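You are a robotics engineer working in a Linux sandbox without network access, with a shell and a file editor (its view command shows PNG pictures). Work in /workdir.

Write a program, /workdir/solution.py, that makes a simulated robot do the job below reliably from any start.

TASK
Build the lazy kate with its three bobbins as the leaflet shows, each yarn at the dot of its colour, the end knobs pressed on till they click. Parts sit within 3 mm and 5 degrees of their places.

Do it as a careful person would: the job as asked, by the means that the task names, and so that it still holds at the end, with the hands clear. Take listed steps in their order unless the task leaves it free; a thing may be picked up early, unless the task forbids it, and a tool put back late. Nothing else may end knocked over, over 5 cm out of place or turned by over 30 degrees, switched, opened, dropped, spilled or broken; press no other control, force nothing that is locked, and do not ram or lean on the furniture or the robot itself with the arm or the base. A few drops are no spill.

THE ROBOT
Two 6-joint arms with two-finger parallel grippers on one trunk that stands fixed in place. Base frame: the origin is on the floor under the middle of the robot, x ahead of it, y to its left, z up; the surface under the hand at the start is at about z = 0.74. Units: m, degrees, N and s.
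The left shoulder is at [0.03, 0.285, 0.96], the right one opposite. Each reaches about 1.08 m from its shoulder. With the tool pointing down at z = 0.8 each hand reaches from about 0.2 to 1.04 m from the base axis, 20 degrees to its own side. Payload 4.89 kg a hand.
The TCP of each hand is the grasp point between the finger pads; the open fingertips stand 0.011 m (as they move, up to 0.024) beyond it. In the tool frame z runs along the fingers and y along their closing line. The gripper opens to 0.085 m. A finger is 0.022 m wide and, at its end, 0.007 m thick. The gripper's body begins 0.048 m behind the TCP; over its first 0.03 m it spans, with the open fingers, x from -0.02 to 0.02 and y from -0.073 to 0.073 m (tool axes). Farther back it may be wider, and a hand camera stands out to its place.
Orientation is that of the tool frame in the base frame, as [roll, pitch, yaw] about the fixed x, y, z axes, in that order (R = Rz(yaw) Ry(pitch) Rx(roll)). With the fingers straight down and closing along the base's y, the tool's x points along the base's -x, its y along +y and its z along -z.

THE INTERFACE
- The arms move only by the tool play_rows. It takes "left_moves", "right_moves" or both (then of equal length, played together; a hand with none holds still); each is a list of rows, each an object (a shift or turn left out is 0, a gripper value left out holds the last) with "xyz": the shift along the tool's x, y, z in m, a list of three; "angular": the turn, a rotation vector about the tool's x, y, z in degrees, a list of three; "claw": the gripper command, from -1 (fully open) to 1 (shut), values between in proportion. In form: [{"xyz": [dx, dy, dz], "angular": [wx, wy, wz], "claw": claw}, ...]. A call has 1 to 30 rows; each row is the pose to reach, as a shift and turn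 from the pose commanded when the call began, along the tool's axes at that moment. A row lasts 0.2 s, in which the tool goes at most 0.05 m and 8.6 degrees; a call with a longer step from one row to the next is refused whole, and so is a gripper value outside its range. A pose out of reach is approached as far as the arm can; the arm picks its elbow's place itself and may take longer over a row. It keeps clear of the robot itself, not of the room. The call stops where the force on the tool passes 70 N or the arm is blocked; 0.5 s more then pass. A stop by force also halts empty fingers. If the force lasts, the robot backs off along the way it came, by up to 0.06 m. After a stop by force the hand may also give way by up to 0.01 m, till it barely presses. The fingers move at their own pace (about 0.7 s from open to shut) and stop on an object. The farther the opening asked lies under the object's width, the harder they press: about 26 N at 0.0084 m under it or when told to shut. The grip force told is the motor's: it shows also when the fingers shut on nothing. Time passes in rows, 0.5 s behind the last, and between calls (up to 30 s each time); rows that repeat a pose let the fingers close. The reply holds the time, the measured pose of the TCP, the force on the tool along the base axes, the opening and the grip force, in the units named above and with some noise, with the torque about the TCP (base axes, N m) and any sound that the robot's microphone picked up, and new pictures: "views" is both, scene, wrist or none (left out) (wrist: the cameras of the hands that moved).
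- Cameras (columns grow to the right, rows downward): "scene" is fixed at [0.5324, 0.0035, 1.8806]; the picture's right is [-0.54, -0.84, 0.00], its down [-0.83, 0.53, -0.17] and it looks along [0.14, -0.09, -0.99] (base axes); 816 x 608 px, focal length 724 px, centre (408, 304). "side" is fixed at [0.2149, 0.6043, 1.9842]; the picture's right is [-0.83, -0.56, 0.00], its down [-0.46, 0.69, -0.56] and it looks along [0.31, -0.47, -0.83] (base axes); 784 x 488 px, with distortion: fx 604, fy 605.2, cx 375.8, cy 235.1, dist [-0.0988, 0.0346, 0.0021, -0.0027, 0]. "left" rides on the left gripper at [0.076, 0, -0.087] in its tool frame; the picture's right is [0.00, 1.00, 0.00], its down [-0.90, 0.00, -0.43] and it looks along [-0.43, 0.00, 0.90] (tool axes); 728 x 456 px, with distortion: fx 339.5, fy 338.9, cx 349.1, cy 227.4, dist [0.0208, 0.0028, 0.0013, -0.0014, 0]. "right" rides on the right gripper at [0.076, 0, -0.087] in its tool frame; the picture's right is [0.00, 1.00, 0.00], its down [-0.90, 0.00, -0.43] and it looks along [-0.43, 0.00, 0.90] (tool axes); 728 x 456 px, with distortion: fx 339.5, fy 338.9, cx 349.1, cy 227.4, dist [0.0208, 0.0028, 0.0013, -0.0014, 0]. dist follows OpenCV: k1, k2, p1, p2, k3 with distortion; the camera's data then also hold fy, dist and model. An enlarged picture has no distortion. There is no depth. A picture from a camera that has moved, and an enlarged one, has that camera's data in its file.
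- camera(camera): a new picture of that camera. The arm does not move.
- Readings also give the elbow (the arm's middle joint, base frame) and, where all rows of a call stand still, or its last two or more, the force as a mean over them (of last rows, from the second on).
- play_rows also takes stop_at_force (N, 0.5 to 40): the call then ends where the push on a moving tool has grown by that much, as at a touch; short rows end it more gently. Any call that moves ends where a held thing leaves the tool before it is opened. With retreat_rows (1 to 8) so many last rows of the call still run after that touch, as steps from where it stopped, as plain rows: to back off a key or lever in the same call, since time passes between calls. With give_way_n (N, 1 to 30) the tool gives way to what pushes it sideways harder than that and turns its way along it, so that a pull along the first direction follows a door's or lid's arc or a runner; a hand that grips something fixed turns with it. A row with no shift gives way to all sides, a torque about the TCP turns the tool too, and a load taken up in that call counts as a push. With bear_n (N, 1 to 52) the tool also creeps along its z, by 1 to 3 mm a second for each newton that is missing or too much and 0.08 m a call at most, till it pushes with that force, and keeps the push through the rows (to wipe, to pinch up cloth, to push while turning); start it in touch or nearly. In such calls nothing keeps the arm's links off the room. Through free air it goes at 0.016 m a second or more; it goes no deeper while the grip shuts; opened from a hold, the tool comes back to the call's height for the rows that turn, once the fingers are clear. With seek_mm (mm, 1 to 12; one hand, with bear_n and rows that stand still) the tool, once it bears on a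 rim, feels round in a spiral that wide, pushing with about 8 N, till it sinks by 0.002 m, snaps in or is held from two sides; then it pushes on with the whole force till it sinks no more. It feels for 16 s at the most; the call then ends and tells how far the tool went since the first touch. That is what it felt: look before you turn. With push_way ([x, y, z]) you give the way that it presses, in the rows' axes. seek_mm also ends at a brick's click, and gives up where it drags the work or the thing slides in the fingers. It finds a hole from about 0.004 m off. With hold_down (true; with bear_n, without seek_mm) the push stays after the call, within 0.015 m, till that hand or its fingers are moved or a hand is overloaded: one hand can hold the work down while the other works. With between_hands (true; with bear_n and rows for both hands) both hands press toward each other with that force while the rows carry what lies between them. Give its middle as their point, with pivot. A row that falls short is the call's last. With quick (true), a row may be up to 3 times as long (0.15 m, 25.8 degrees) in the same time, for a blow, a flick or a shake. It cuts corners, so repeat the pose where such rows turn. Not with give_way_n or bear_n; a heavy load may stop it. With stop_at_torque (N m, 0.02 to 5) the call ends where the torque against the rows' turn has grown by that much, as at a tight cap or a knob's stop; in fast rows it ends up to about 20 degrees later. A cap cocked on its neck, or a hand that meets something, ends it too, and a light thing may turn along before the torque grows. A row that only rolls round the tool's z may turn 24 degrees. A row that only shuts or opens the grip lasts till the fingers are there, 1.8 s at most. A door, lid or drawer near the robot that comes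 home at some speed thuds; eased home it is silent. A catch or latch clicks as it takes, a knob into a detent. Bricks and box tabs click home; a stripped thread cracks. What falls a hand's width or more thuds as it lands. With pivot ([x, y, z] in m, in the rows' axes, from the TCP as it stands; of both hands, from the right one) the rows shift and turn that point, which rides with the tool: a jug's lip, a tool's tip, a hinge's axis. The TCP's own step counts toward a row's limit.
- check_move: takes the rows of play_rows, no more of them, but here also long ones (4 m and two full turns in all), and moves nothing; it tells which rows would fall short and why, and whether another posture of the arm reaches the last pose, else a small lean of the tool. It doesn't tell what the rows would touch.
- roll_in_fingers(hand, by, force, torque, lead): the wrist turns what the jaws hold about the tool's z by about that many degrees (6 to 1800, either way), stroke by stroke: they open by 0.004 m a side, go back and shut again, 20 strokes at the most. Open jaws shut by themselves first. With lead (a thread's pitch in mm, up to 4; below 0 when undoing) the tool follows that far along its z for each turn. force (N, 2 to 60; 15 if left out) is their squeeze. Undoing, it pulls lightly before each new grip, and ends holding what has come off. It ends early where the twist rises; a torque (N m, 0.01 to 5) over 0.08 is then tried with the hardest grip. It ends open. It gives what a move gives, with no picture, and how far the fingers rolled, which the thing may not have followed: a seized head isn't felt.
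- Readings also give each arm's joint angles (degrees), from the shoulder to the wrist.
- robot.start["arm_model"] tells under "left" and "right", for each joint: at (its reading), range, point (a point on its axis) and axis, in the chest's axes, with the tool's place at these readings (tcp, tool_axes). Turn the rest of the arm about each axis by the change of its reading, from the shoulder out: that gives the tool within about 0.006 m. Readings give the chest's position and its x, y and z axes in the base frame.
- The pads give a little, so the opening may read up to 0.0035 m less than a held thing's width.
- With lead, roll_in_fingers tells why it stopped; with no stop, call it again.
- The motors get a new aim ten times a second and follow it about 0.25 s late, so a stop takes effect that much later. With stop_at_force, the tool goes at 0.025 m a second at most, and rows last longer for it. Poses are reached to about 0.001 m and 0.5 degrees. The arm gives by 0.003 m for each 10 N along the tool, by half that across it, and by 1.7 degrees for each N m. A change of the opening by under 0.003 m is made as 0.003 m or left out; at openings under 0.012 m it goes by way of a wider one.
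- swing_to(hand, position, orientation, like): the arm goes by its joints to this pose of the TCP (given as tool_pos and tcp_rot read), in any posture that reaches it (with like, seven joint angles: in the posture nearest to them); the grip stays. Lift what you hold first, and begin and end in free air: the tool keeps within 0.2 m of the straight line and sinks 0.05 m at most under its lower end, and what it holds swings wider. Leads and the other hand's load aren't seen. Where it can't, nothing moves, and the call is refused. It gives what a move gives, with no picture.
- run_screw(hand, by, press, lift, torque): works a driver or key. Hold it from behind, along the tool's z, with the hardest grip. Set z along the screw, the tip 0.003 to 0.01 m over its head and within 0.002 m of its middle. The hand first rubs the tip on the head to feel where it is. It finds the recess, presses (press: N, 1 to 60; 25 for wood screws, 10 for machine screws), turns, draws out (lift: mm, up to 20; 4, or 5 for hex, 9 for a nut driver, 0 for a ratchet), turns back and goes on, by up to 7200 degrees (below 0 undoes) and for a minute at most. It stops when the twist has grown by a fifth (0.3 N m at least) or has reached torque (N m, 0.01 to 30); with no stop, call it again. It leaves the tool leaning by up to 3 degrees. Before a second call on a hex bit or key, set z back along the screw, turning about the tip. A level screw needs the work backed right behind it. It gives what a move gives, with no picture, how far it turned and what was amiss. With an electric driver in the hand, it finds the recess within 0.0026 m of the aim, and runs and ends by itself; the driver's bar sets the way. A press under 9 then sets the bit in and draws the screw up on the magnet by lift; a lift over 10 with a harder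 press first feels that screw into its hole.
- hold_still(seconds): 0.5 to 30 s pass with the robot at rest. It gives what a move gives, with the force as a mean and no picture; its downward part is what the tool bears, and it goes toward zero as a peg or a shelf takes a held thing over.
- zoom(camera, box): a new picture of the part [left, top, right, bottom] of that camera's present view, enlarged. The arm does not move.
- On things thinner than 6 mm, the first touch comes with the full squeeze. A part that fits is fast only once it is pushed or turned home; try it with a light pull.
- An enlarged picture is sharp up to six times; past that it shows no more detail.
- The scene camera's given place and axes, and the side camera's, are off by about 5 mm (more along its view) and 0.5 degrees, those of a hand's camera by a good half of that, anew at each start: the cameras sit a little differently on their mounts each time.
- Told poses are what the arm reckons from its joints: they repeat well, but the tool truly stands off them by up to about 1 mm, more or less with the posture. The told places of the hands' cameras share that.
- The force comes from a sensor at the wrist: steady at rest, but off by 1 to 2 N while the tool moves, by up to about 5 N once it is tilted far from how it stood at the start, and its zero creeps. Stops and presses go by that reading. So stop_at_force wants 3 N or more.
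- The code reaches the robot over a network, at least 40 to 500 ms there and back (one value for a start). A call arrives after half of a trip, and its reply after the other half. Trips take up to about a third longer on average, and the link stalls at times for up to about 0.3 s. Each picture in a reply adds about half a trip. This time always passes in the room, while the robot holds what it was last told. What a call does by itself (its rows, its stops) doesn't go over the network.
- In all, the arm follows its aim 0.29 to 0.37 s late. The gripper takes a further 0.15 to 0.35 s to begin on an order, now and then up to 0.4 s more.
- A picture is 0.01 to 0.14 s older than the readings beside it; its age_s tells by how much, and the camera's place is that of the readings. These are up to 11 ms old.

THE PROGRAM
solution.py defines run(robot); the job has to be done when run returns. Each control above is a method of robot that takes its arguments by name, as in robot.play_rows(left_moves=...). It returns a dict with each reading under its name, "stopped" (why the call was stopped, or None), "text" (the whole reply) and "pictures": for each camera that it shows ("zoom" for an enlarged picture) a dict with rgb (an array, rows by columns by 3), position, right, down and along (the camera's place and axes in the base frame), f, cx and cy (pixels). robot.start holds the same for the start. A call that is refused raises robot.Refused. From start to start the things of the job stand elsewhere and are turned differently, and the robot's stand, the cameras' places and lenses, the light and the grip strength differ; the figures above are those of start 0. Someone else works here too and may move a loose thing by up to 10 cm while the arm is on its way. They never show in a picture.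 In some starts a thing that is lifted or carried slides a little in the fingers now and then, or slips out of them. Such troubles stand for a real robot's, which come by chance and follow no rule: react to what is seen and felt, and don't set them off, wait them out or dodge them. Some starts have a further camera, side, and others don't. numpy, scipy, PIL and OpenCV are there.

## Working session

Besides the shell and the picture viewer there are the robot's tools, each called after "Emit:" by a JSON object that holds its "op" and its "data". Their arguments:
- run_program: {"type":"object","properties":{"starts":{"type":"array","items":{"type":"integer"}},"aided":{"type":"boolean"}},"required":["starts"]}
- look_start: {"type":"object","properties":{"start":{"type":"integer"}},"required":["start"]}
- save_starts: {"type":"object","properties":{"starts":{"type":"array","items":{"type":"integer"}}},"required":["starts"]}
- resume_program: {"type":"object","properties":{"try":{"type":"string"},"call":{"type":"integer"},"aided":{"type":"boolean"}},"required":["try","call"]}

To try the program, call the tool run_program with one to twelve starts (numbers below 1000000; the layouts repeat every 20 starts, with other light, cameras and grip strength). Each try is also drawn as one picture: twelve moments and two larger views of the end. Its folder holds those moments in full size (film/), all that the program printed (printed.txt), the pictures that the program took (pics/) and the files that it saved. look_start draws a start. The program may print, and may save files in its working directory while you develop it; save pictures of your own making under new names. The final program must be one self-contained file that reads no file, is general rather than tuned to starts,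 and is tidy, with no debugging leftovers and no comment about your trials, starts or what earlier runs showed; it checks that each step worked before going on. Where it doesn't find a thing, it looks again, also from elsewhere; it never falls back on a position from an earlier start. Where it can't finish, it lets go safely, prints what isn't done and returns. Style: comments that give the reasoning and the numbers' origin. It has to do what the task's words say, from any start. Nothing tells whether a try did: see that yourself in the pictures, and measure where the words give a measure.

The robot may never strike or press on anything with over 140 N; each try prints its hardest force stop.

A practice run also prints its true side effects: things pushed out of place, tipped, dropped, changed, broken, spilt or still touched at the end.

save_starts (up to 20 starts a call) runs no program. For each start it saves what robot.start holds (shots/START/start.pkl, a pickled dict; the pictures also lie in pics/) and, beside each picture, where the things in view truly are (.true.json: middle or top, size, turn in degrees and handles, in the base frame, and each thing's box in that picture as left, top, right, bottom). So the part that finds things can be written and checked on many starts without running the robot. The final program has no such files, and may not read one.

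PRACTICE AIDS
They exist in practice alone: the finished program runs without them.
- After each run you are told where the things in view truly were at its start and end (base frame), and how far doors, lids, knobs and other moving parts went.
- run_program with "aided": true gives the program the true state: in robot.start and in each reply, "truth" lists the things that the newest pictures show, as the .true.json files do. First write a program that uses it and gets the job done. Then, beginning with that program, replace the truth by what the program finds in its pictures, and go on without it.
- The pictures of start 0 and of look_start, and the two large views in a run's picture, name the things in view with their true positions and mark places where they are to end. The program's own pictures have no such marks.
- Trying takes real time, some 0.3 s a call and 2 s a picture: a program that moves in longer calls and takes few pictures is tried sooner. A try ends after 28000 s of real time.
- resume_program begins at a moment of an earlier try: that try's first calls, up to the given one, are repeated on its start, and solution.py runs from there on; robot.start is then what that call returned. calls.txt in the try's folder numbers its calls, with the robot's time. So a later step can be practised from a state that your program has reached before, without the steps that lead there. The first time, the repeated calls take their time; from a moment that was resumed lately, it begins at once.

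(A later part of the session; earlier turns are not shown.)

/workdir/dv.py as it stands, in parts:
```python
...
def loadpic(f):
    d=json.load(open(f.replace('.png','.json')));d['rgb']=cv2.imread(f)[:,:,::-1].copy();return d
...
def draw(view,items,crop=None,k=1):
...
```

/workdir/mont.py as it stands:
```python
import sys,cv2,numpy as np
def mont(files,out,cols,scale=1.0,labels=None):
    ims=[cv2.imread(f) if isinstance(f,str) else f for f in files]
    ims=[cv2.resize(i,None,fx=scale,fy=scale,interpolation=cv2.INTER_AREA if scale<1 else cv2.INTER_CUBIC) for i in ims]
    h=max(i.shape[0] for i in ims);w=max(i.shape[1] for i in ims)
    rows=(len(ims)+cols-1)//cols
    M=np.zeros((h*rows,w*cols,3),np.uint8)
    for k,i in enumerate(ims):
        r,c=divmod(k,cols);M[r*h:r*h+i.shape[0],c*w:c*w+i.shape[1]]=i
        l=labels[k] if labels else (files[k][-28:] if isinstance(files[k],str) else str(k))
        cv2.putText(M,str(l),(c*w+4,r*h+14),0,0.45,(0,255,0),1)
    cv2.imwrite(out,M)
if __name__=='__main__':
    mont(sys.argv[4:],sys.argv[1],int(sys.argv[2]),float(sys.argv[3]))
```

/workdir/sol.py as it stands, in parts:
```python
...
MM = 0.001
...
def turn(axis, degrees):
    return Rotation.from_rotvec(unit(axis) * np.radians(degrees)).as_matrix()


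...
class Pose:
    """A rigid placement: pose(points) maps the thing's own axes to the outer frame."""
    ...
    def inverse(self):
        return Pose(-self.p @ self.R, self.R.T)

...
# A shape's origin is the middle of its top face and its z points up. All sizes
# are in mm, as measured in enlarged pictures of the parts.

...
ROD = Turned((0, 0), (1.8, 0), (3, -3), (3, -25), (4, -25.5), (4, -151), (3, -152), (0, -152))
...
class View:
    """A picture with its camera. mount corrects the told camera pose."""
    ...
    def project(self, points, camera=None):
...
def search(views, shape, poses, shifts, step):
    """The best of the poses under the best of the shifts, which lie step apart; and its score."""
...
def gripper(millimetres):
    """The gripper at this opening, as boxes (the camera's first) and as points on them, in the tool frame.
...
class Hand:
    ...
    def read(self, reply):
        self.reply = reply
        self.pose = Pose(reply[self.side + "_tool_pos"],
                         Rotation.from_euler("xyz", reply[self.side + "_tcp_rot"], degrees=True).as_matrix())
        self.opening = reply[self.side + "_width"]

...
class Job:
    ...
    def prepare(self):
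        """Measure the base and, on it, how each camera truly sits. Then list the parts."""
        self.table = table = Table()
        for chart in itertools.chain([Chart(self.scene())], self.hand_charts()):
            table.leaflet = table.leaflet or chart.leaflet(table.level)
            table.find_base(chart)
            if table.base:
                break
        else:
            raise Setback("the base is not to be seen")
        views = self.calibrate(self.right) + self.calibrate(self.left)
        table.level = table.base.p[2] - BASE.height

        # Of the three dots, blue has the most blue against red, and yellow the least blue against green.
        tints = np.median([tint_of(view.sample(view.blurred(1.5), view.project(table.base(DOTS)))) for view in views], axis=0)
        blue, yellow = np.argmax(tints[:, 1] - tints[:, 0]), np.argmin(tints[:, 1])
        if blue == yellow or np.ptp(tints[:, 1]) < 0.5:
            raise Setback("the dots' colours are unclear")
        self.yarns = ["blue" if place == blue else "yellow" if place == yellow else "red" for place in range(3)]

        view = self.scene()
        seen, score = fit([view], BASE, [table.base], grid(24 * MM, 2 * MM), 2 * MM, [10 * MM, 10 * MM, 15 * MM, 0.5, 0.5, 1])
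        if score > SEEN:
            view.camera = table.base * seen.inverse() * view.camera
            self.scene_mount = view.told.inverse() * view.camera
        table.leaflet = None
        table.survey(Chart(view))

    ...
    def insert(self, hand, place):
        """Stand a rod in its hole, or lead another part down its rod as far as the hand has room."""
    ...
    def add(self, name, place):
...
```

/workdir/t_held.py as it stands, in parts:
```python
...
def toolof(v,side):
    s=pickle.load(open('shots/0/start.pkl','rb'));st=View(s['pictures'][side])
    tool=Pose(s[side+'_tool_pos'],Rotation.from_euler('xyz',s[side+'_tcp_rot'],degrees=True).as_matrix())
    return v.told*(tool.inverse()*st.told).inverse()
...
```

```bash
cd /workdir && grep -B12 "^!! pick" runs/009_start37/log.txt | cut -c1-200 | head -50; grep -B5 "^!! pick" runs/009_start29/log.txt | cut -c1-200; grep -A6 "^== press" runs/009_start39/log.txt | cut -c1-330;  grep -A5 "^== press" runs/009_start29/log.txt | cut -c1-330
```

```text
    options left yaw -0 lean 15 rating 3.0 gap 18.6
    options right yaw 50 lean 15 rating 19.0 gap 17.7
    options left yaw -0 lean 15 rating 3.0 gap 18.6
   l 154.2 fly [0.7356 0.3066 0.9535] e [-0.4  0.   0.6] [ 0.   0.1 -0.3] F [-1.0, -0.8, -0.1] w 0.0425 {'opening': np.float64(0.041999999999999996)} 
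    fit locate 0.57 [0.7408 0.3061 0.776 ] d [-0.8 -0.4 -0.8] lean [ 0.3 -0. ] n1 0.0s
    options left yaw -0 lean 15 rating 3.0 gap 19.0
   l 157.1 hover_over [0.7348 0.3061 0.8121] e [0.5 0.2 0.4] [ 0.1  0.1 -0.3] F [-0.6, -0.2, 0.4] w 0.0425  
    fit locate 0.60 [0.7408 0.3063 0.776 ] d [ 0.3  0.1 -0.8] lean [ 0.2 -0. ] n1 0.1s
    options left yaw -0 lean 15 rating 3.0 gap 18.9
   l 159.9 pick [0.7348 0.3063 0.7943] e [ 0.7 -0.3  0.1] [0.1 0.1 0.2] F [-0.3, -0.8, 0.4] w 0.0425 {'stop_at_force': 8} 
   l 161.8 pick [0.7351 0.3062 0.7943] e [ 0.3 -0.2  0.2] [0.1 0.1 0.2] F [-0.6, -0.8, 1.1] w 0.0239 {'opening': 0} 
   l 163.6 pick [0.7352 0.3061 0.7944] e [ 0.2 -0.1  0.1] [0.  0.  0.1] F [-0.5, -0.6, 0.5] w 0.0419 {'opening': np.float64(0.041999999999999996)} 
!! pick the fingers did not close on the washer
--
    options left yaw -0 lean 15 rating 3.0 gap 18.0
    options right yaw 50 lean 15 rating 19.2 gap 17.5
    options left yaw -0 lean 15 rating 3.0 gap 18.0
   l 175.3 fly [0.7355 0.3071 0.9535] e [-0.5  0.2 -0.7] [0.1 0.2 0.1] F [-1.1, -0.4, -0.1] w 0.0419 {'opening': np.float64(0.041999999999999996)} 
    fit locate 0.57 [0.7407 0.3067 0.776 ] d [-0.8 -0.4 -0.8] lean [ 0.2 -0.2] n1 0.0s
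    options left yaw -0 lean 15 rating 3.0 gap 18.4
   l 178.3 hover_over [0.7347 0.3067 0.812 ] e [0.1 0.6 0.1] [ 0.  -0.2  0.1] F [-0.9, -0.6, 0.1] w 0.0419  
    fit locate 0.62 [0.7407 0.3067 0.776 ] d [ 0.3 -0.1 -0.8] lean [ 0.2 -0.1] n1 0.1s
    options left yaw -0 lean 15 rating 3.0 gap 18.5
   l 181.0 pick [0.7347 0.3067 0.7943] e [-0.3  0.1 -0.3] [ 0.  -0.2  0.1] F [-0.9, -0.3, 0.1] w 0.0419 {'stop_at_force': 8} 
   l 182.8 pick [0.7346 0.3067 0.7942] e [-0.2  0.2 -0.2] [-0.  -0.1 -0.3] F [-1.0, -0.4, 0.3] w 0.0239 {'opening': 0} 
   l 184.7 pick [0.7345 0.3068 0.7941] e [-0.1  0.1 -0.1] [-0.  -0.1 -0.2] F [-0.9, -0.6, -0.1] w 0.0419 {'opening': np.float64(0.041999999999999996)} 
!! pick the fingers did not close on the washer
--
    options left yaw -0 lean 15 rating 3.0 gap 18.6
    options right yaw 50 lean 15 rating 5.6 gap 20.2
    options left yaw -0 lean 15 rating 3.0 gap 18.6
   l 196.2 fly [0.6694 0.3291 0.9535] e [-0.1 -0.7 -1. ] [0.2 0.4 0.1] F [-1.2, -0.4, -0.3] w 0.0419 {'opening': np.float64(0.041999999999999996)} 
    fit locate 0.66 [0.6745 0.3284 0.7758] d [-0.9 -0.8 -0.9] lean [ 0.4 -0.1] n1 0.0s
    options left yaw -0 lean 15 rating 3.0 gap 19.3
   l 199.1 hover_over [0.6684 0.3284 0.8119] e [0.3 0.1 0.1] [-0.1  0.1  0.1] F [-0.8, -0.6, 0.3] w 0.0419  
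    fit locate 0.69 [0.6741 0.3284 0.7766] d [ 0.   0.  -0.1] lean [ 0.2 -0. ] n1 0.1s
    options left yaw -0 lean 15 rating 3.0 gap 19.3
   l 201.9 pick [0.6681 0.3284 0.795 ] e [ 0.4  0.1 -0.4] [-0.1  0.2  0.1] F [-1.2, -0.6, 0.3] w 0.0419 {'stop_at_force': 8} 
   l 203.8 pick [0.6683 0.3284 0.7948] e [0.3 0.1 0.1] [-0.1  0.   0. ] F [-1.0, -0.3, 0.6] w 0.0239 {'opening': 0} 
   l 205.6 pick [0.6684 0.3285 0.7949] e [0.1 0.  0. ] [-0.  0.  0.] F [-1.0, -0.4, 0.3] w 0.0419 {'opening': np.float64(0.041999999999999996)} 
!! pick the fingers did not close on the washer
    fit locate 0.35 [0.7958 0.2717 0.776 ] d [ 0.3 -0.  -0.9] lean [ 0.1 -0.1] n1 0.1s
    options left yaw -0 lean 0 rating 0.0 gap 25.5
   l 183.6 pick [0.7958 0.2717 0.7923] e [ 0.2 -0.5  0.3] [0.1 0.  0. ] F [0.3, 0.4, 0.5] w 0.0423 {'stop_at_force': 8} 
   l 185.4 pick [0.7959 0.2715 0.7924] e [ 0.1 -0.3  0.2] [0.1 0.  0. ] F [0.3, 0.2, 0.3] w 0.0 {'opening': 0} 
   l 187.2 pick [0.7959 0.2714 0.7925] e [ 0.1 -0.2  0.1] [0. 0. 0.] F [0.4, 0.5, 0.3] w 0.0423 {'opening': np.float64(0.041999999999999996)} 
!! pick the fingers did not close on the washer
== press [0]
   l 467.9 fly [ 0.5869 -0.0171  0.9404] e [-0.8  0.  -0.2] [0.2 0.1 0.3] F [-0.5, -1.1, 0.7] w 0.0 {'opening': 0} 
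   l 472.1 press [ 0.5869 -0.0171  0.9144] e [ 2.5 -1.  21.8] [-0.4 -0.7  0.3] F [-0.1, -1.0, 3.5] w 0.0 {'stop_at_force': 36} ['heard: snap', "stopped in row 18 (left hand): the force on the tool changed by as much as was asked; the commanded pose now lies on the row's line, as far along as the tool go"]
   l 473.2 press [ 0.5869 -0.0171  0.9574] e [ 0.2 -0.4 -1.4] [-0.1 -0.1 -0.2] F [0.6, -1.2, 0.4] w 0.0  
== add ['knob', 1]
    options left yaw -0 lean 0 rating 0.0 gap 49.7
    options right yaw -0 lean 15 rating 3.0 gap 50.3
--
== press [1]
   l 500.2 fly [ 0.6601 -0.0776  0.9404] e [-0.2  0.  -0.2] [0.1 0.  0.2] F [0.0, -1.0, 0.8] w 0.0 {'opening': 0} 
   l 504.6 press [ 0.6601 -0.0776  0.9144] e [ 1.1 -1.  21.8] [-0.2 -0.5  0.3] F [0.6, -1.2, 2.3] w 0.0 {'stop_at_force': 36} ['heard: snap', "stopped in row 18 (left hand): the force on the tool changed by as much as was asked; the commanded pose now lies on the row's line, as far along as the tool go"]
   l 505.7 press [ 0.6601 -0.0776  0.9574] e [-0.4  1.1 -1.1] [ 0.2  0.6 -0.2] F [0.3, -1.0, 0.4] w 0.0  
== add ['knob', 2]
    options left yaw -0 lean 15 rating 3.0 gap 196.5
    options right yaw 20 lean 15 rating 3.3 gap 185.7
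--
== press [2]
   l 529.5 fly [ 0.7369 -0.141   0.9424] e [ 0.1  0.4 -0.7] [-0.   0.3 -0. ] F [0.4, -0.8, 0.7] w 0.0 {'opening': 0} 
   l 533.8 press [ 0.7369 -0.141   0.9164] e [ 0.7 -0.1 21.2] [-0.5 -0.8  0.1] F [0.5, -1.4, 34.1] w 0.0 {'stop_at_force': 36} ['heard: snap']
   l 534.9 press [ 0.7369 -0.141   0.9594] e [ -0.9   0.4 -21.5] [0.4 0.5 0. ] F [0.4, -1.1, 2.1] w 0.0  
!! press the left arm did not arrive: None
   l 539.8 fly [0.33 0.55 1.12] e [ 1.1  0.5 -0.2] [-0.1  0.2 -0.1] F [0.3, -1.2, 0.3] w 0.0 {'opening': None} 
    look_round base [ 0.656 -0.082  0.756] 1.00 | rod [ 0.587 -0.017  0.827] 1.00 | rod [ 0.66  -0.078  0.827] 1.00 | rod [ 0.733 -0.138  0.827] 1.00 | washer [ 0.587 -0.017  0.776] 1.00 | washer [ 0.66  -0.078  0.776] 1.00 | washer [ 0.733 -0.138  0.776] 1.00 | whorl [ 0.587 -0.017  0.788] 1.00 | whorl [ 0.66  -0.078  0.788] 1.
== press [2]
   r 545.2 fly [ 0.7334 -0.1381  0.9404] e [-0.   0.6 -1.2] [ 0.1  0.1 -0.3] F [-0.2, 0.8, -0.7] w 0.0 {'opening': 0} 
   r 549.4 press [ 0.7334 -0.1381  0.9144] e [ 1.   0.4 22. ] [-0.1 -0.4 -0.1] F [0.0, 0.6, 2.6] w 0.0 {'stop_at_force': 36} ["stopped in row 18 (right hand): the force on the tool changed by as much as was asked; the commanded pose now lies on the row's line, as far along as the tool g"]
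   r 550.5 press [ 0.7334 -0.1381  0.9574] e [-1.4 -0.  -0.5] [0.2 0.3 0.4] F [0.2, 0.4, -0.7] w 0.0  
!! press a knob did not click
   r 554.2 fly [ 0.33 -0.55  1.12] e [0.7 0.  2.2] [-0.   0.4  0.2] F [0.3, 1.1, 0.3] w 0.0 {'opening': None} 
    look_round base [ 0.656 -0.082  0.756] 1.00 | rod [ 0.587 -0.017  0.827] 1.00 | rod [ 0.66  -0.078  0.827] 1.00 | rod [ 0.733 -0.138  0.827] 1.00 | washer [ 0.587 -0.017  0.776] 1.00 | washer [ 0.66  -0.078  0.776] 1.00 | washer [ 0.733 -0.138  0.776] 1.00 | whorl [ 0.587 -0.017  0.788] 1.00 | whorl [ 0.66  -0.078  0.788] 1.
== press [2]
   r 559.5 fly [ 0.7334 -0.1381  0.9404] e [-0.   0.1 -0.3] [-0.2  0.1 -0. ] F [-0.7, 1.2, 0.2] w 0.0 {'opening': 0} 
   r 563.7 press [ 0.7334 -0.1381  0.9144] e [ 1.3 -0.3 22.2] [ 0.2 -0.6 -0.1] F [-0.2, 1.2, 3.2] w 0.0 {'stop_at_force': 36} ["stopped in row 18 (right hand): the force on the tool changed by as much as was asked; the commanded pose now lies on the row's line, as far along as the tool g"]
   r 564.9 press [ 0.7334 -0.1381  0.9574] e [-1.4 -0.3 -1.2] [-0.3  0.6 -0.1] F [-0.2, 0.6, -0.7] w 0.0  
!! press a knob did not click
   r 568.6 fly [ 0.33 -0.55  1.12] e [ 1.6 -0.9  3. ] [-0.2  0.5  0.1] F [0.2, 1.2, -0.2] w 0.0 {'opening': None} 
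== press [0]
   l 550.4 fly [ 0.7577 -0.0746  0.9406] e [-0.1 -0.2 -0.9] [-0.1  0.2  0. ] F [0.3, -0.3, 0.6] w 0.0 {'opening': 0} 
   l 554.9 press [ 0.7577 -0.0746  0.9146] e [ 1.3 -0.7 21.6] [-0.6 -0.9  0.1] F [0.3, 0.3, 35.3] w 0.0 {'stop_at_force': 36} ['heard: snap']
   l 556.0 press [ 0.7577 -0.0746  0.9576] e [ -1.2   0.8 -21. ] [ 0.4  0.8 -0.4] F [0.7, -0.8, 2.1] w 0.0  
!! press the left arm did not arrive: None
   l 560.8 fly [0.33 0.55 1.12] e [-1.7 -1.7  0.5] [ 0.1 -0.2 -0.1] F [0.0, -0.2, 0.2] w 0.0 {'opening': None} 
--
== press [0]
   r 566.5 fly [ 0.7577 -0.0746  0.9406] e [-0.4  0.2 -1.6] [-0.   0.1 -0. ] F [0.7, 0.1, 0.3] w 0.0 {'opening': 0} 
   r 570.5 press [ 0.7577 -0.0746  0.9146] e [ 0.9  0.1 22.5] [ 0.  -0.3 -0. ] F [0.0, 0.5, 3.9] w 0.0 {'stop_at_force': 36} ["stopped in row 17 (right hand): the force on the tool changed by as much as was asked; the commanded pose now lies on the row's line, as far along as the tool g"]
   r 571.7 press [ 0.7577 -0.0746  0.9576] e [-1.1  0.3 -1.2] [-0.2  0.4 -0. ] F [-0.2, 0.3, -0.1] w 0.0  
!! press a knob did not click
   r 575.7 fly [ 0.33 -0.55  1.12] e [ 0.7 -1.   0.1] [-0.   0.1  0.1] F [0.2, 0.8, 0.6] w 0.0 {'opening': None} 
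--
== press [0]
   r 581.5 fly [ 0.7577 -0.0746  0.9406] e [-0.1 -0.2 -0.7] [ 0.   0.1 -0. ] F [0.1, 0.5, 0.3] w 0.0 {'opening': 0} 
   r 585.7 press [ 0.7577 -0.0746  0.9146] e [ 0.5  0.2 22.3] [ 0.  -0.3 -0. ] F [0.1, 0.1, 3.8] w 0.0 {'stop_at_force': 36} ["stopped in row 18 (right hand): the force on the tool changed by as much as was asked; the commanded pose now lies on the row's line, as far along as the tool g"]
   r 586.9 press [ 0.7577 -0.0746  0.9576] e [-0.8 -0.  -0.9] [-0.1  0.4 -0. ] F [-0.1, 0.8, -0.1] w 0.0  
!! press a knob did not click
   r 590.9 fly [ 0.33 -0.55  1.12] e [ 1.4 -1.4  1.4] [-0.   0.1  0.4] F [0.9, 0.8, -0.6] w 0.0 {'opening': None} 
```

```bash
cd /workdir && grep -B14 -A14 "^!! pick" runs/009_start29/log.txt | cut -c1-200; grep -n "" runs/009_start29/calls.txt | awk '$2>172 && $2<205' | head -30; grep "fit confirm" runs/009_start39/log.txt;  grep "fit sight" runs/009_start39/log.txt; grep "fit locate" runs/009_start39/log.txt | cut -c1-100
```

```text
    fit confirm 0.58 [ 0.6712 -0.0357  0.7809] d [ 0.1 -0.1  0. ] lean [ 0. -0.] n1 0.0s
== add ['washer', 2]
    options left yaw -0 lean 0 rating 0.0 gap 22.9
    options right yaw 40 lean 15 rating 25.0 gap 18.2
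    options left yaw -0 lean 0 rating 0.0 gap 22.9
   l 179.6 fly [0.7933 0.2723 0.9536] e [-0.1  0.3  0.5] [-0. -0.  0.] F [0.5, -0.5, 0.0] w 0.0423 {'opening': np.float64(0.041999999999999996)} 
    fit locate 0.65 [0.7958 0.2717 0.776 ] d [ 2.6 -0.7 -0.9] lean [ 0.1 -0.1] n1 0.0s
    options left yaw -0 lean 0 rating 0.0 gap 25.5
   l 181.7 hover_over [0.7958 0.2717 0.81  ] e [ 0.2 -0.4  0.2] [0.1 0.  0. ] F [0.0, 0.1, 0.4] w 0.0423  
    fit locate 0.35 [0.7958 0.2717 0.776 ] d [ 0.3 -0.  -0.9] lean [ 0.1 -0.1] n1 0.1s
    options left yaw -0 lean 0 rating 0.0 gap 25.5
   l 183.6 pick [0.7958 0.2717 0.7923] e [ 0.2 -0.5  0.3] [0.1 0.  0. ] F [0.3, 0.4, 0.5] w 0.0423 {'stop_at_force': 8} 
   l 185.4 pick [0.7959 0.2715 0.7924] e [ 0.1 -0.3  0.2] [0.1 0.  0. ] F [0.3, 0.2, 0.3] w 0.0 {'opening': 0} 
   l 187.2 pick [0.7959 0.2714 0.7925] e [ 0.1 -0.2  0.1] [0. 0. 0.] F [0.4, 0.5, 0.3] w 0.0423 {'opening': np.float64(0.041999999999999996)} 
!! pick the fingers did not close on the washer
!! add the fingers did not close on the washer
   l 192.2 fly [0.33 0.55 1.12] e [ 0.4  0.4 -0.3] [ 0.1 -0.1  0. ] F [0.2, 0.0, -0.1] w 0.0423 {'opening': None} 
    look_round base [ 0.673 -0.03   0.756] 1.00 | rod [ 0.758 -0.075  0.827] 1.00 | rod [ 0.671 -0.036  0.827] 1.00 | rod [0.584 0.003 0.827] 1.00 | washer [ 0.758 -0.075  0.776] 1.00 | washer [ 0.671
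== add ['washer', 2]
    options left yaw -0 lean 0 rating 0.0 gap 54.7
    options right yaw 40 lean 15 rating 18.1 gap 56.1
    options left yaw -0 lean 0 rating 0.0 gap 54.7
   l 198.3 fly [0.8167 0.2259 0.9536] e [-1.  -0.2 -0.3] [0.1 0.  0. ] F [0.4, -0.1, 0.6] w 0.0423 {'opening': np.float64(0.041999999999999996)} 
    fit locate 0.67 [0.8196 0.2251 0.7759] d [ 3.  -0.8 -1. ] lean [ 0.1 -0.1] n1 0.0s
    options left yaw -0 lean 0 rating 0.0 gap 56.7
   l 200.4 hover_over [0.8196 0.2251 0.8099] e [ 0.3 -0.1  0.5] [0.1 0.  0. ] F [0.1, -0.2, 0.4] w 0.0423  
    fit locate 0.68 [0.8196 0.225  0.7758] d [ 0.3 -0.1 -1.1] lean [-0.1 -0. ] n1 0.1s
    options left yaw -0 lean 0 rating 0.0 gap 56.7
   l 202.5 pick [0.8196 0.225  0.7921] e [0.4 0.2 0.4] [0.1 0.  0. ] F [0.3, 0.0, 0.7] w 0.0423 {'stop_at_force': 8} 
109:109 173.9 s play_rows
110:110 176.5 s play_rows
111:111 176.6 s zoom
112:112 177.0 s check_move
113:113 179.6 s play_rows
114:114 179.7 s zoom
115:115 179.9 s check_move
116:116 181.7 s play_rows
117:117 181.8 s zoom
118:118 182.0 s check_move
119:119 183.6 s play_rows
120:120 185.4 s play_rows
121:121 187.2 s play_rows
122:122 192.2 s play_rows
123:123 192.2 s camera
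124:124 194.6 s check_move
125:125 198.3 s play_rows
126:126 198.4 s zoom
127:127 198.7 s check_move
128:128 200.4 s play_rows
129:129 200.6 s zoom
130:130 200.8 s check_move
131:131 202.5 s play_rows
132:132 204.2 s play_rows
    fit confirm 0.58 [ 0.5874 -0.0179  0.8996] d [ 0.9  0.2 -3.1] lean [ 0.3 -0. ] n1 0.0s
    fit confirm 0.50 [ 0.6595 -0.0778  0.9017] d [-0.6  0.2 -1. ] lean [-0.1  0. ] n1 0.0s
    fit confirm 0.42 [ 0.7337 -0.138   0.9014] d [ 0.3  0.  -1.2] lean [0.1 0. ] n1 0.0s
    fit confirm 0.56 [ 0.5863 -0.0184  0.781 ] d [-0.5 -1.3  0.3] lean [ 0.2 -0. ] n1 0.0s
    fit confirm 0.56 [ 0.6599 -0.0779  0.7812] d [-0.3 -0.3  0.6] lean [ 0.2 -0.1] n1 0.0s
    fit confirm 0.62 [ 0.7333 -0.1385  0.7819] d [-0.2 -0.4  1.2] lean [ 0.2 -0. ] n1 0.0s
    fit confirm 0.48 [ 0.586 -0.018  0.795] d [-0.9 -0.9  0.4] lean [ 0.1 -0.1] n1 0.0s
    fit confirm 0.50 [ 0.6598 -0.0781  0.7948] d [-0.3 -0.4  0.1] lean [ 0.3 -0.1] n1 0.0s
    fit confirm 0.51 [ 0.733  -0.1382  0.7949] d [-0.5 -0.2  0.2] lean [0.2 0. ] n1 0.0s
    fit confirm 0.49 [ 0.5855 -0.0177  0.8672] d [-1.4 -0.5  2.6] lean [-0.3 -0. ] n1 0.0s
    fit confirm 0.47 [ 0.658  -0.0784  0.8684] d [-2.2 -0.7  3.7] lean [-0.4  0.1] n1 0.0s
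    fit confirm 0.49 [ 0.7319 -0.138   0.8678] d [-1.5  0.1  3.1] lean [0.2 0.1] n1 0.0s
    fit confirm 0.57 [ 0.5866 -0.0167  0.8754] d [-0.3  0.4  0.7] lean [ 0.1 -0. ] n1 0.0s
    fit confirm 0.56 [ 0.6589 -0.0779  0.8754] d [-1.3 -0.3  0.7] lean [ 0.1 -0. ] n1 0.0s
    fit confirm 0.53 [ 0.7325 -0.1384  0.8754] d [-0.9 -0.3  0.8] lean [ 0.1 -0.1] n1 0.0s
    fit confirm 0.39 [ 0.6594 -0.0775  0.8889] d [-0.8  0.2 -0.8] lean [-0.   0.4] n1 0.0s
    fit confirm 0.68 [ 0.5859 -0.0176  0.9107] d [-0.9 -0.4  2.1] lean [0.1 0.2] n1 0.0s
    fit confirm 0.68 [ 0.6597 -0.0775  0.9107] d [-0.4  0.1  2. ] lean [0.2 0.1] n1 0.0s
    fit confirm 0.65 [ 0.7328 -0.138   0.9109] d [-0.6  0.   2.2] lean [0.1 0. ] n1 0.0s
    fit sight_base 0.65 [ 0.6597 -0.0786  0.7717] d [-0.2 -0.7  0. ] lean [ 0. -0.] n3 0.1s
    fit sight_base 0.69 [ 0.6602 -0.078   0.7717] d [ 0.5  0.6 -0. ] lean [ 0. -0.] n3 0.0s
    fit sight_base 0.58 [ 0.6601 -0.0776  0.7717] d [-0.   0.4 -0. ] lean [ 0. -0.] n3 0.0s
    fit sight_tip 0.50 [ 0.5861 -0.0178  0.9027] d [-0.8 -0.7 -0. ] lean [-0.3  0. ] n1 0.0s
    fit sight_tip 0.46 [ 0.6596 -0.0776  0.9027] d [-0.6 -0.  -0. ] lean [-0.3  0. ] n1 0.0s
    fit sight_tip 0.41 [ 0.733  -0.1379  0.9027] d [-0.5  0.2  0. ] lean [-0.3 -0. ] n1 0.0s
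    fit sight_tip 0.54 [ 0.5856 -0.0179  0.9027] d [-1.3 -0.8  0. ] lean [-0.2 -0. ] n1 0.0s
    fit sight_tip 0.45 [ 0.6593 -0.0781  0.9027] d [-0.8 -0.4 -0. ] lean [-0.2 -0.1] n1 0.0s
    fit sight_tip 0.37 [ 0.7329 -0.138   0.9027] d [-0.5  0.1 -0. ] lean [-0.3  0. ] n1 0.0s
    fit sight_tip 0.55 [ 0.5856 -0.0178  0.9027] d [-1.3 -0.7  0. ] lean [-0.2 -0. ] n1 0.0s
    fit sight_tip 0.43 [ 0.6594 -0.0781  0.9027] d [-0.7 -0.5  0. ] lean [-0.2 -0. ] n1 0.0s
    fit sight_tip 0.44 [ 0.7328 -0.1379  0.9027] d [-0.6  0.2  0. ] lean [-0.2 -0.1] n1 0.0s
    fit sight_tip 0.55 [ 0.5868 -0.017   0.9027] d [-0.1  0.2  0. ] lean [-0.   0.3] n1 0.0s
    fit sight_tip 0.53 [ 0.6592 -0.0778  0.9027] d [-1.  -0.2  0. ] lean [-0.4 -0. ] n1 0.0s
    fit sight_tip 0.48 [ 0.7331 -0.138   0.9027] d [-0.4  0.1  0. ] lean [-0.3 -0. ] n1 0.1s
    fit sight_tip 0.34 [ 0.6593 -0.077   0.9027] d [-0.8  0.6 -0. ] lean [-0.   0.1] n1 0.0s
    fit sight_tip 0.51 [ 0.5861 -0.0172  0.9027] d [-0.8 -0.   0. ] lean [-0.   0.1] n1 0.0s
    fit sight_tip 0.54 [ 0.6594 -0.0776  0.9027] d [-0.8 -0.   0. ] lean [ 0.1 -0. ] n1 0.0s
    fit sight_tip 0.26 [ 0.7328 -0.1381  0.9027] d [-0.6  0.  -0. ] lean [-0.  -0.1] n1 0.0s
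    fit locate 0.52 [0.7104 0.152  0.8977] d [-1.3  0.   0. ] lean [-0.2  0. ] n1 0.0s
    fit locate 0.52 [0.7105 0.152  0.8971] d [ 0.1  0.1 -0.6] lean [-0.2  0.1] n1 0.1s
    fit locate 0.57 [0.6006 0.1475 0.8976] d [-1.2 -0.6 -0.1] lean [-0.3  0. ] n1 0.0s
    fit locate 0.54 [0.6007 0.1475 0.8971] d [ 0.1  0.1 -0.5] lean [-0.3  0.1] n1 0.1s
    fit locate 0.55 [0.6554 0.1498 0.8976] d [-1.4 -0.2 -0.1] lean [-0.3  0. ] n1 0.0s
    fit locate 0.53 [0.6555 0.1497 0.8971] d [ 0.1 -0.  -0.6] lean [-0.3  0. ] n1 0.1s
    fit locate 0.69 [0.6837 0.2019 0.7761] d [-1.4 -1.  -0.6] lean [ 0.2 -0.1] n1 0.0s
    fit locate 0.68 [0.6839 0.2019 0.7753] d [ 0.3  0.  -1.3] lean [-0.  -0.1] n1 0.1s
    fit locate 0.71 [0.7536 0.2048 0.7759] d [-1.7 -0.2 -0.8] lean [ 0.3 -0. ] n1 0.0s
    fit locate 0.68 [0.7535 0.2049 0.7763] d [ 0.1  0.  -0.3] lean [ 0.3 -0. ] n1 0.1s
    fit locate 0.59 [0.6131 0.1992 0.7766] d [-2.  -0.7 -0.1] lean [ 0.1 -0. ] n1 0.0s
    fit locate 0.64 [0.6131 0.1991 0.7767] d [-0.  -0.1  0. ] lean [ 0.1 -0. ] n1 0.1s
    fit locate 0.63 [ 0.5723 -0.3651  0.765 ] d [ 1.2 -0.  -0.7] lean [0.3 0. ] n1 0.0s
    fit locate 0.64 [ 0.5722 -0.3652  0.7655] d [ 0.1 -0.1 -0.2] lean [0.6 0.3] n1 0.1s
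    fit locate 0.62 [ 0.5724 -0.2784  0.7647] d [ 1.  -0.3 -0.9] lean [0.2 0.1] n1 0.0s
    fit locate 0.62 [ 0.5722 -0.2784  0.7656] d [ 0.   0.  -0.1] lean [ 0.2 -0. ] n1 0.1s
    fit locate 0.45 [ 0.5202 -0.4662  0.7657] d [ 2.   2.3 12. ] lean [0.3 0.1] n2 0.1s
    fit locate 0.72 [ 0.5199 -0.4664  0.7619] d [2.9 1.1 3.6] lean [-20.9   0.3] n36 0.3s
    fit locate 0.37 [ 0.5194 -0.4664  0.7657] d [-5.4 -0.5 12. ] lean [-0.6 -0.1] n2 0.1s
    fit locate 0.65 [ 0.5197 -0.4663  0.7627] d [-3.8 -1.3  4.4] lean [-20.5   0.2] n36 0.2s
    fit locate 0.69 [ 0.7458 -0.3652  0.8224] d [0.1 0.6 0.7] lean [0.1 0.3] n1 0.0s
    fit locate 0.66 [ 0.746  -0.3652  0.8219] d [-0.  -0.1  0.2] lean [0.1 0.3] n1 0.1s
    fit locate 0.56 [ 0.7794 -0.4847  0.8225] d [-2.5  0.1 12.8] lean [-0.4  0.3] n2 0.1s
    fit locate 0.58 [ 0.7792 -0.4843  0.8233] d [-3.9  0.4 13.6] lean [-0.4  0.4] n2 0.1s
    fit locate 0.63 [ 0.746  -0.278   0.8218] d [0.6 0.5 0.1] lean [0.  0.5] n1 0.1s
    fit locate 0.62 [ 0.7458 -0.278   0.8225] d [-0.2  0.   0.8] lean [0.  0.3] n1 0.1s
    fit locate 0.65 [ 0.6753 -0.2853  0.7613] d [ 1.1  0.3 -0.3] lean [ 0. -0.] n1 0.0s
    fit locate 0.66 [ 0.675  -0.2854  0.7623] d [-0.1 -0.   0.6] lean [ 0.5 -0. ] n1 0.1s
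    fit locate 0.67 [ 0.6594 -0.4522  0.7613] d [ 1.6 -0.1 -0.3] lean [ 0. -0.] n1 0.0s
    fit locate 0.64 [ 0.6594 -0.4524  0.7616] d [ 0.1 -0.2 -0.1] lean [0.  0.1] n1 0.1s
    fit locate 0.66 [ 0.6594 -0.365   0.7615] d [ 1.3  0.5 -0.2] lean [-0.1 -0. ] n1 0.0s
    fit locate 0.64 [ 0.6594 -0.3651  0.7616] d [ 0.  -0.1 -0.1] lean [-0.1  0. ] n1 0.1s
    fit locate 0.80 [0.6693 0.3153 0.7792] d [-9.8 -1.6 27.5] lean [ 0.3 -0. ] n34 0.6s
    fit locate 0.76 [0.6693 0.3154 0.7788] d [-7.9  0.1 27.1] lean [ 0.2 -0. ] n34 0.2s
    fit locate 0.75 [0.5814 0.2569 0.787 ] d [-0.9 -2.1  0.4] lean [0.1 0. ] n1 0.0s
    fit locate 0.70 [0.5815 0.2568 0.7869] d [-0.  -0.1  0.2] lean [0.2 0.2] n1 0.1s
    fit locate 0.78 [0.6514 0.2594 0.787 ] d [-1.3 -2.1  0.3] lean [0.1 0. ] n1 0.0s
    fit locate 0.66 [0.6513 0.2598 0.787 ] d [-0.2  0.4  0.3] lean [0.2 0.1] n1 0.1s
    fit locate 0.77 [0.7213 0.2628 0.7868] d [-1.7 -1.2  0.1] lean [ 0.1 -0.1] n1 0.0s
    fit locate 0.69 [0.7213 0.2626 0.787 ] d [-0.1 -0.2  0.4] lean [ 0.1 -0. ] n1 0.1s
```

```bash
cd /workdir && python - <<'E'
import json,glob,os
fs=sorted(glob.glob('runs/009_start29/pics/*_zoom.png'))
import cv2
for f in fs:
    d=json.load(open(f.replace('.png','.json')))
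    if abs(d['position'][1]-0.25)<0.04 and abs(d['position'][0]-0.73)<0.03: print(f,d['position'])
E
```

```text
runs/009_start29/pics/138_zoom.png [0.7168, 0.2728, 1.0396]
runs/009_start29/pics/141_zoom.png [0.7196, 0.2719, 0.8955]
runs/009_start29/pics/151_zoom.png [0.7394, 0.2262, 1.0388]
runs/009_start29/pics/154_zoom.png [0.7434, 0.2255, 0.8959]
```

```bash
cd /workdir && python mont.py v/a.png 2 0.7 runs/009_start29/pics/{138,141,151,154}_zoom.png
```

```text
(no output)
```

View /workdir/v/a.png

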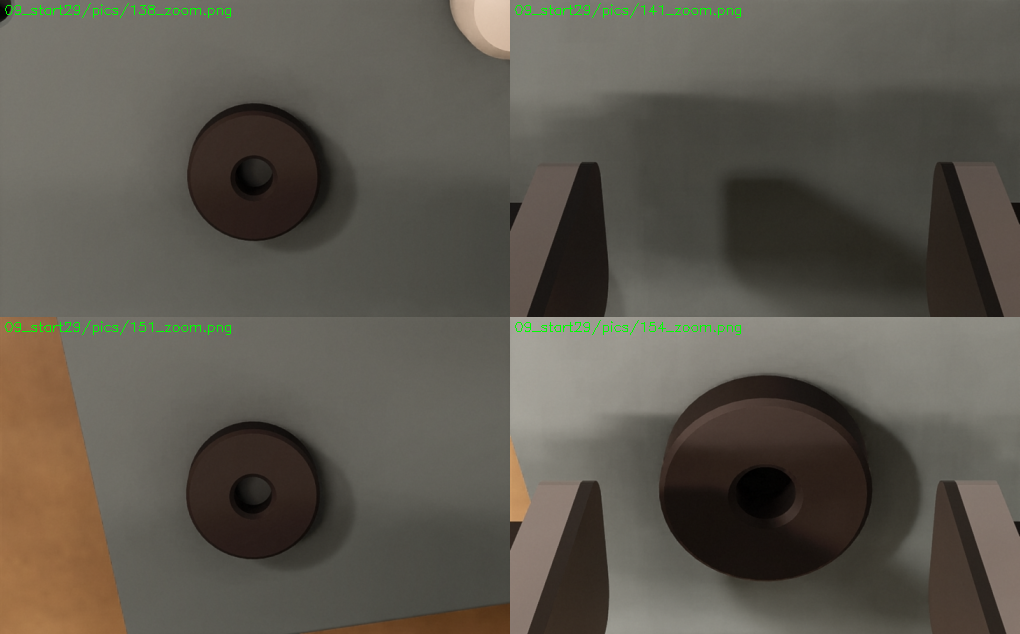

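```bash
cd /workdir && cat > t_rod.py <<'E'
from sol import *
from dv import loadpic,draw
from mont import mont
import pickle,re,glob,json,sys
np.set_printoptions(precision=2,suppress=True,linewidth=200)
S=pickle.load(open('shots/0/start.pkl','rb'))
def eye(side):
    tool=Pose(S[side+'_tool_pos'],Rotation.from_euler('xyz',S[side+'_tcp_rot'],degrees=True).as_matrix())
    return tool.inverse()*View(S['pictures'][side]).told
def mounts(run):
    L=[l for l in open(run+'/log.txt') if l.startswith('    calibrate')]
    out={}
    for side,l in zip(('right','left'),L):
        n=[float(x) for x in re.findall(r'-?\d+\.\d*',l)];out[side]=Pose(np.array(n[:3])*MM,Rotation.from_rotvec(n[3:6],degrees=True).as_matrix())
    return out
def cases():
  for run in sorted(glob.glob('runs/009_*')):
    M=mounts(run)['left'];L=open(run+'/log.txt').read().split('\n')
    for i,l in enumerate(L):
        if 'fit gauge' in l and ' fly ' in L[i-1] and re.search(r'w 0\.00[78]',L[i-1]):
            n=[float(x) for x in re.findall(r'-?\d+\.\d*',L[i-1])];p=np.array(n[1:4])+np.array(n[4:7])*MM
            for f in sorted(glob.glob(run+'/pics/*_zoom.png')):
                d=json.load(open(f.replace('.png','.json')));d['rgb']=np.zeros((2,2,3));T=View(d).told*eye('left').inverse()
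                if np.linalg.norm(T.p-p)<0.4*MM: yield f,View(loadpic(f),M),T;break
if __name__=='__main__':
    ims=[]
    for f,v,T in cases():
        v.blockers=[(b,T*at) for b,at in gripper(8)[0][1:]]
        g=T*Pose([0,0,-0.037],np.diag([-1.,1,-1]))
        if '37' in f and len(ims)==6: g=T*Pose([-0.0157,0,-0.0347],turn([0,1,0],14.8)@np.diag([-1.,1,-1]))
        v.rgb=255*(v.rgb/255)**0.7
        u=v.project(g.p);im=draw(v,[(ROD,g)],k=2);ims.append(im[:,int(2*u[0])-70:int(2*u[0])+70]);print(f)
    mont(ims,'v/a.png',12)
E
python t_rod.py
```

```text
Traceback (most recent call last):
  File "/workdir/t_rod.py", line 33, in <module>
    mont(ims,'v/a.png',12)
    ~~~~^^^^^^^^^^^^^^^^^^
  File "/workdir/mont.py", line 5, in mont
    h=max(i.shape[0] for i in ims);w=max(i.shape[1] for i in ims)
ValueError: max() iterable argument is empty
```

View /workdir/v/a.png

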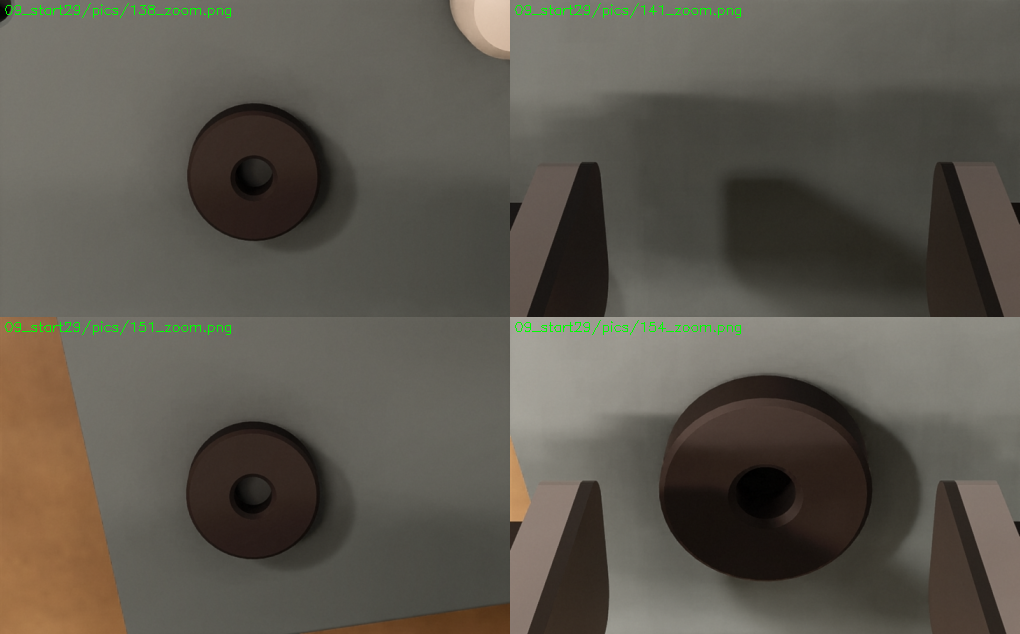

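```bash
cd /workdir && python - <<'E'
import re
s=open('t_rod.py').read()
s=s.replace("if np.linalg.norm(T.p-p)<0.4*MM: yield f,View(loadpic(f),M),T;break","if np.linalg.norm(T.p-p)<2.5*MM and f not in used and f>last: used.add(f);last=f;yield f,View(loadpic(f),M),Pose(p,T.R);break")
s=s.replace("    for i,l in enumerate(L):","    used=set();last=''\n    for i,l in enumerate(L):")
open('t_rod.py','w').write(s)
E
python t_rod.py; python - <<'E'
import sys;sys.path.insert(0,'/workdir')
import os;os.chdir('/workdir')
from t_rod import *
print(eye('left').p*1000)
d=json.load(open('runs/009_start21/pics/048_zoom.json'));d['rgb']=np.zeros((2,2,3));print((View(d).told*eye('left').inverse()).p*1000)
E
```

```text
runs/009_start21/pics/048_zoom.png
runs/009_start21/pics/060_zoom.png
runs/009_start21/pics/071_zoom.png
runs/009_start29/pics/047_zoom.png
runs/009_start29/pics/071_zoom.png
runs/009_start29/pics/091_zoom.png
runs/009_start37/pics/048_zoom.png
runs/009_start37/pics/069_zoom.png
runs/009_start37/pics/088_zoom.png
runs/009_start39/pics/047_zoom.png
runs/009_start39/pics/070_zoom.png
runs/009_start39/pics/090_zoom.png
[ 76.3   -0.47 -85.9 ]
[724.48 130.62 941.6 ]
```

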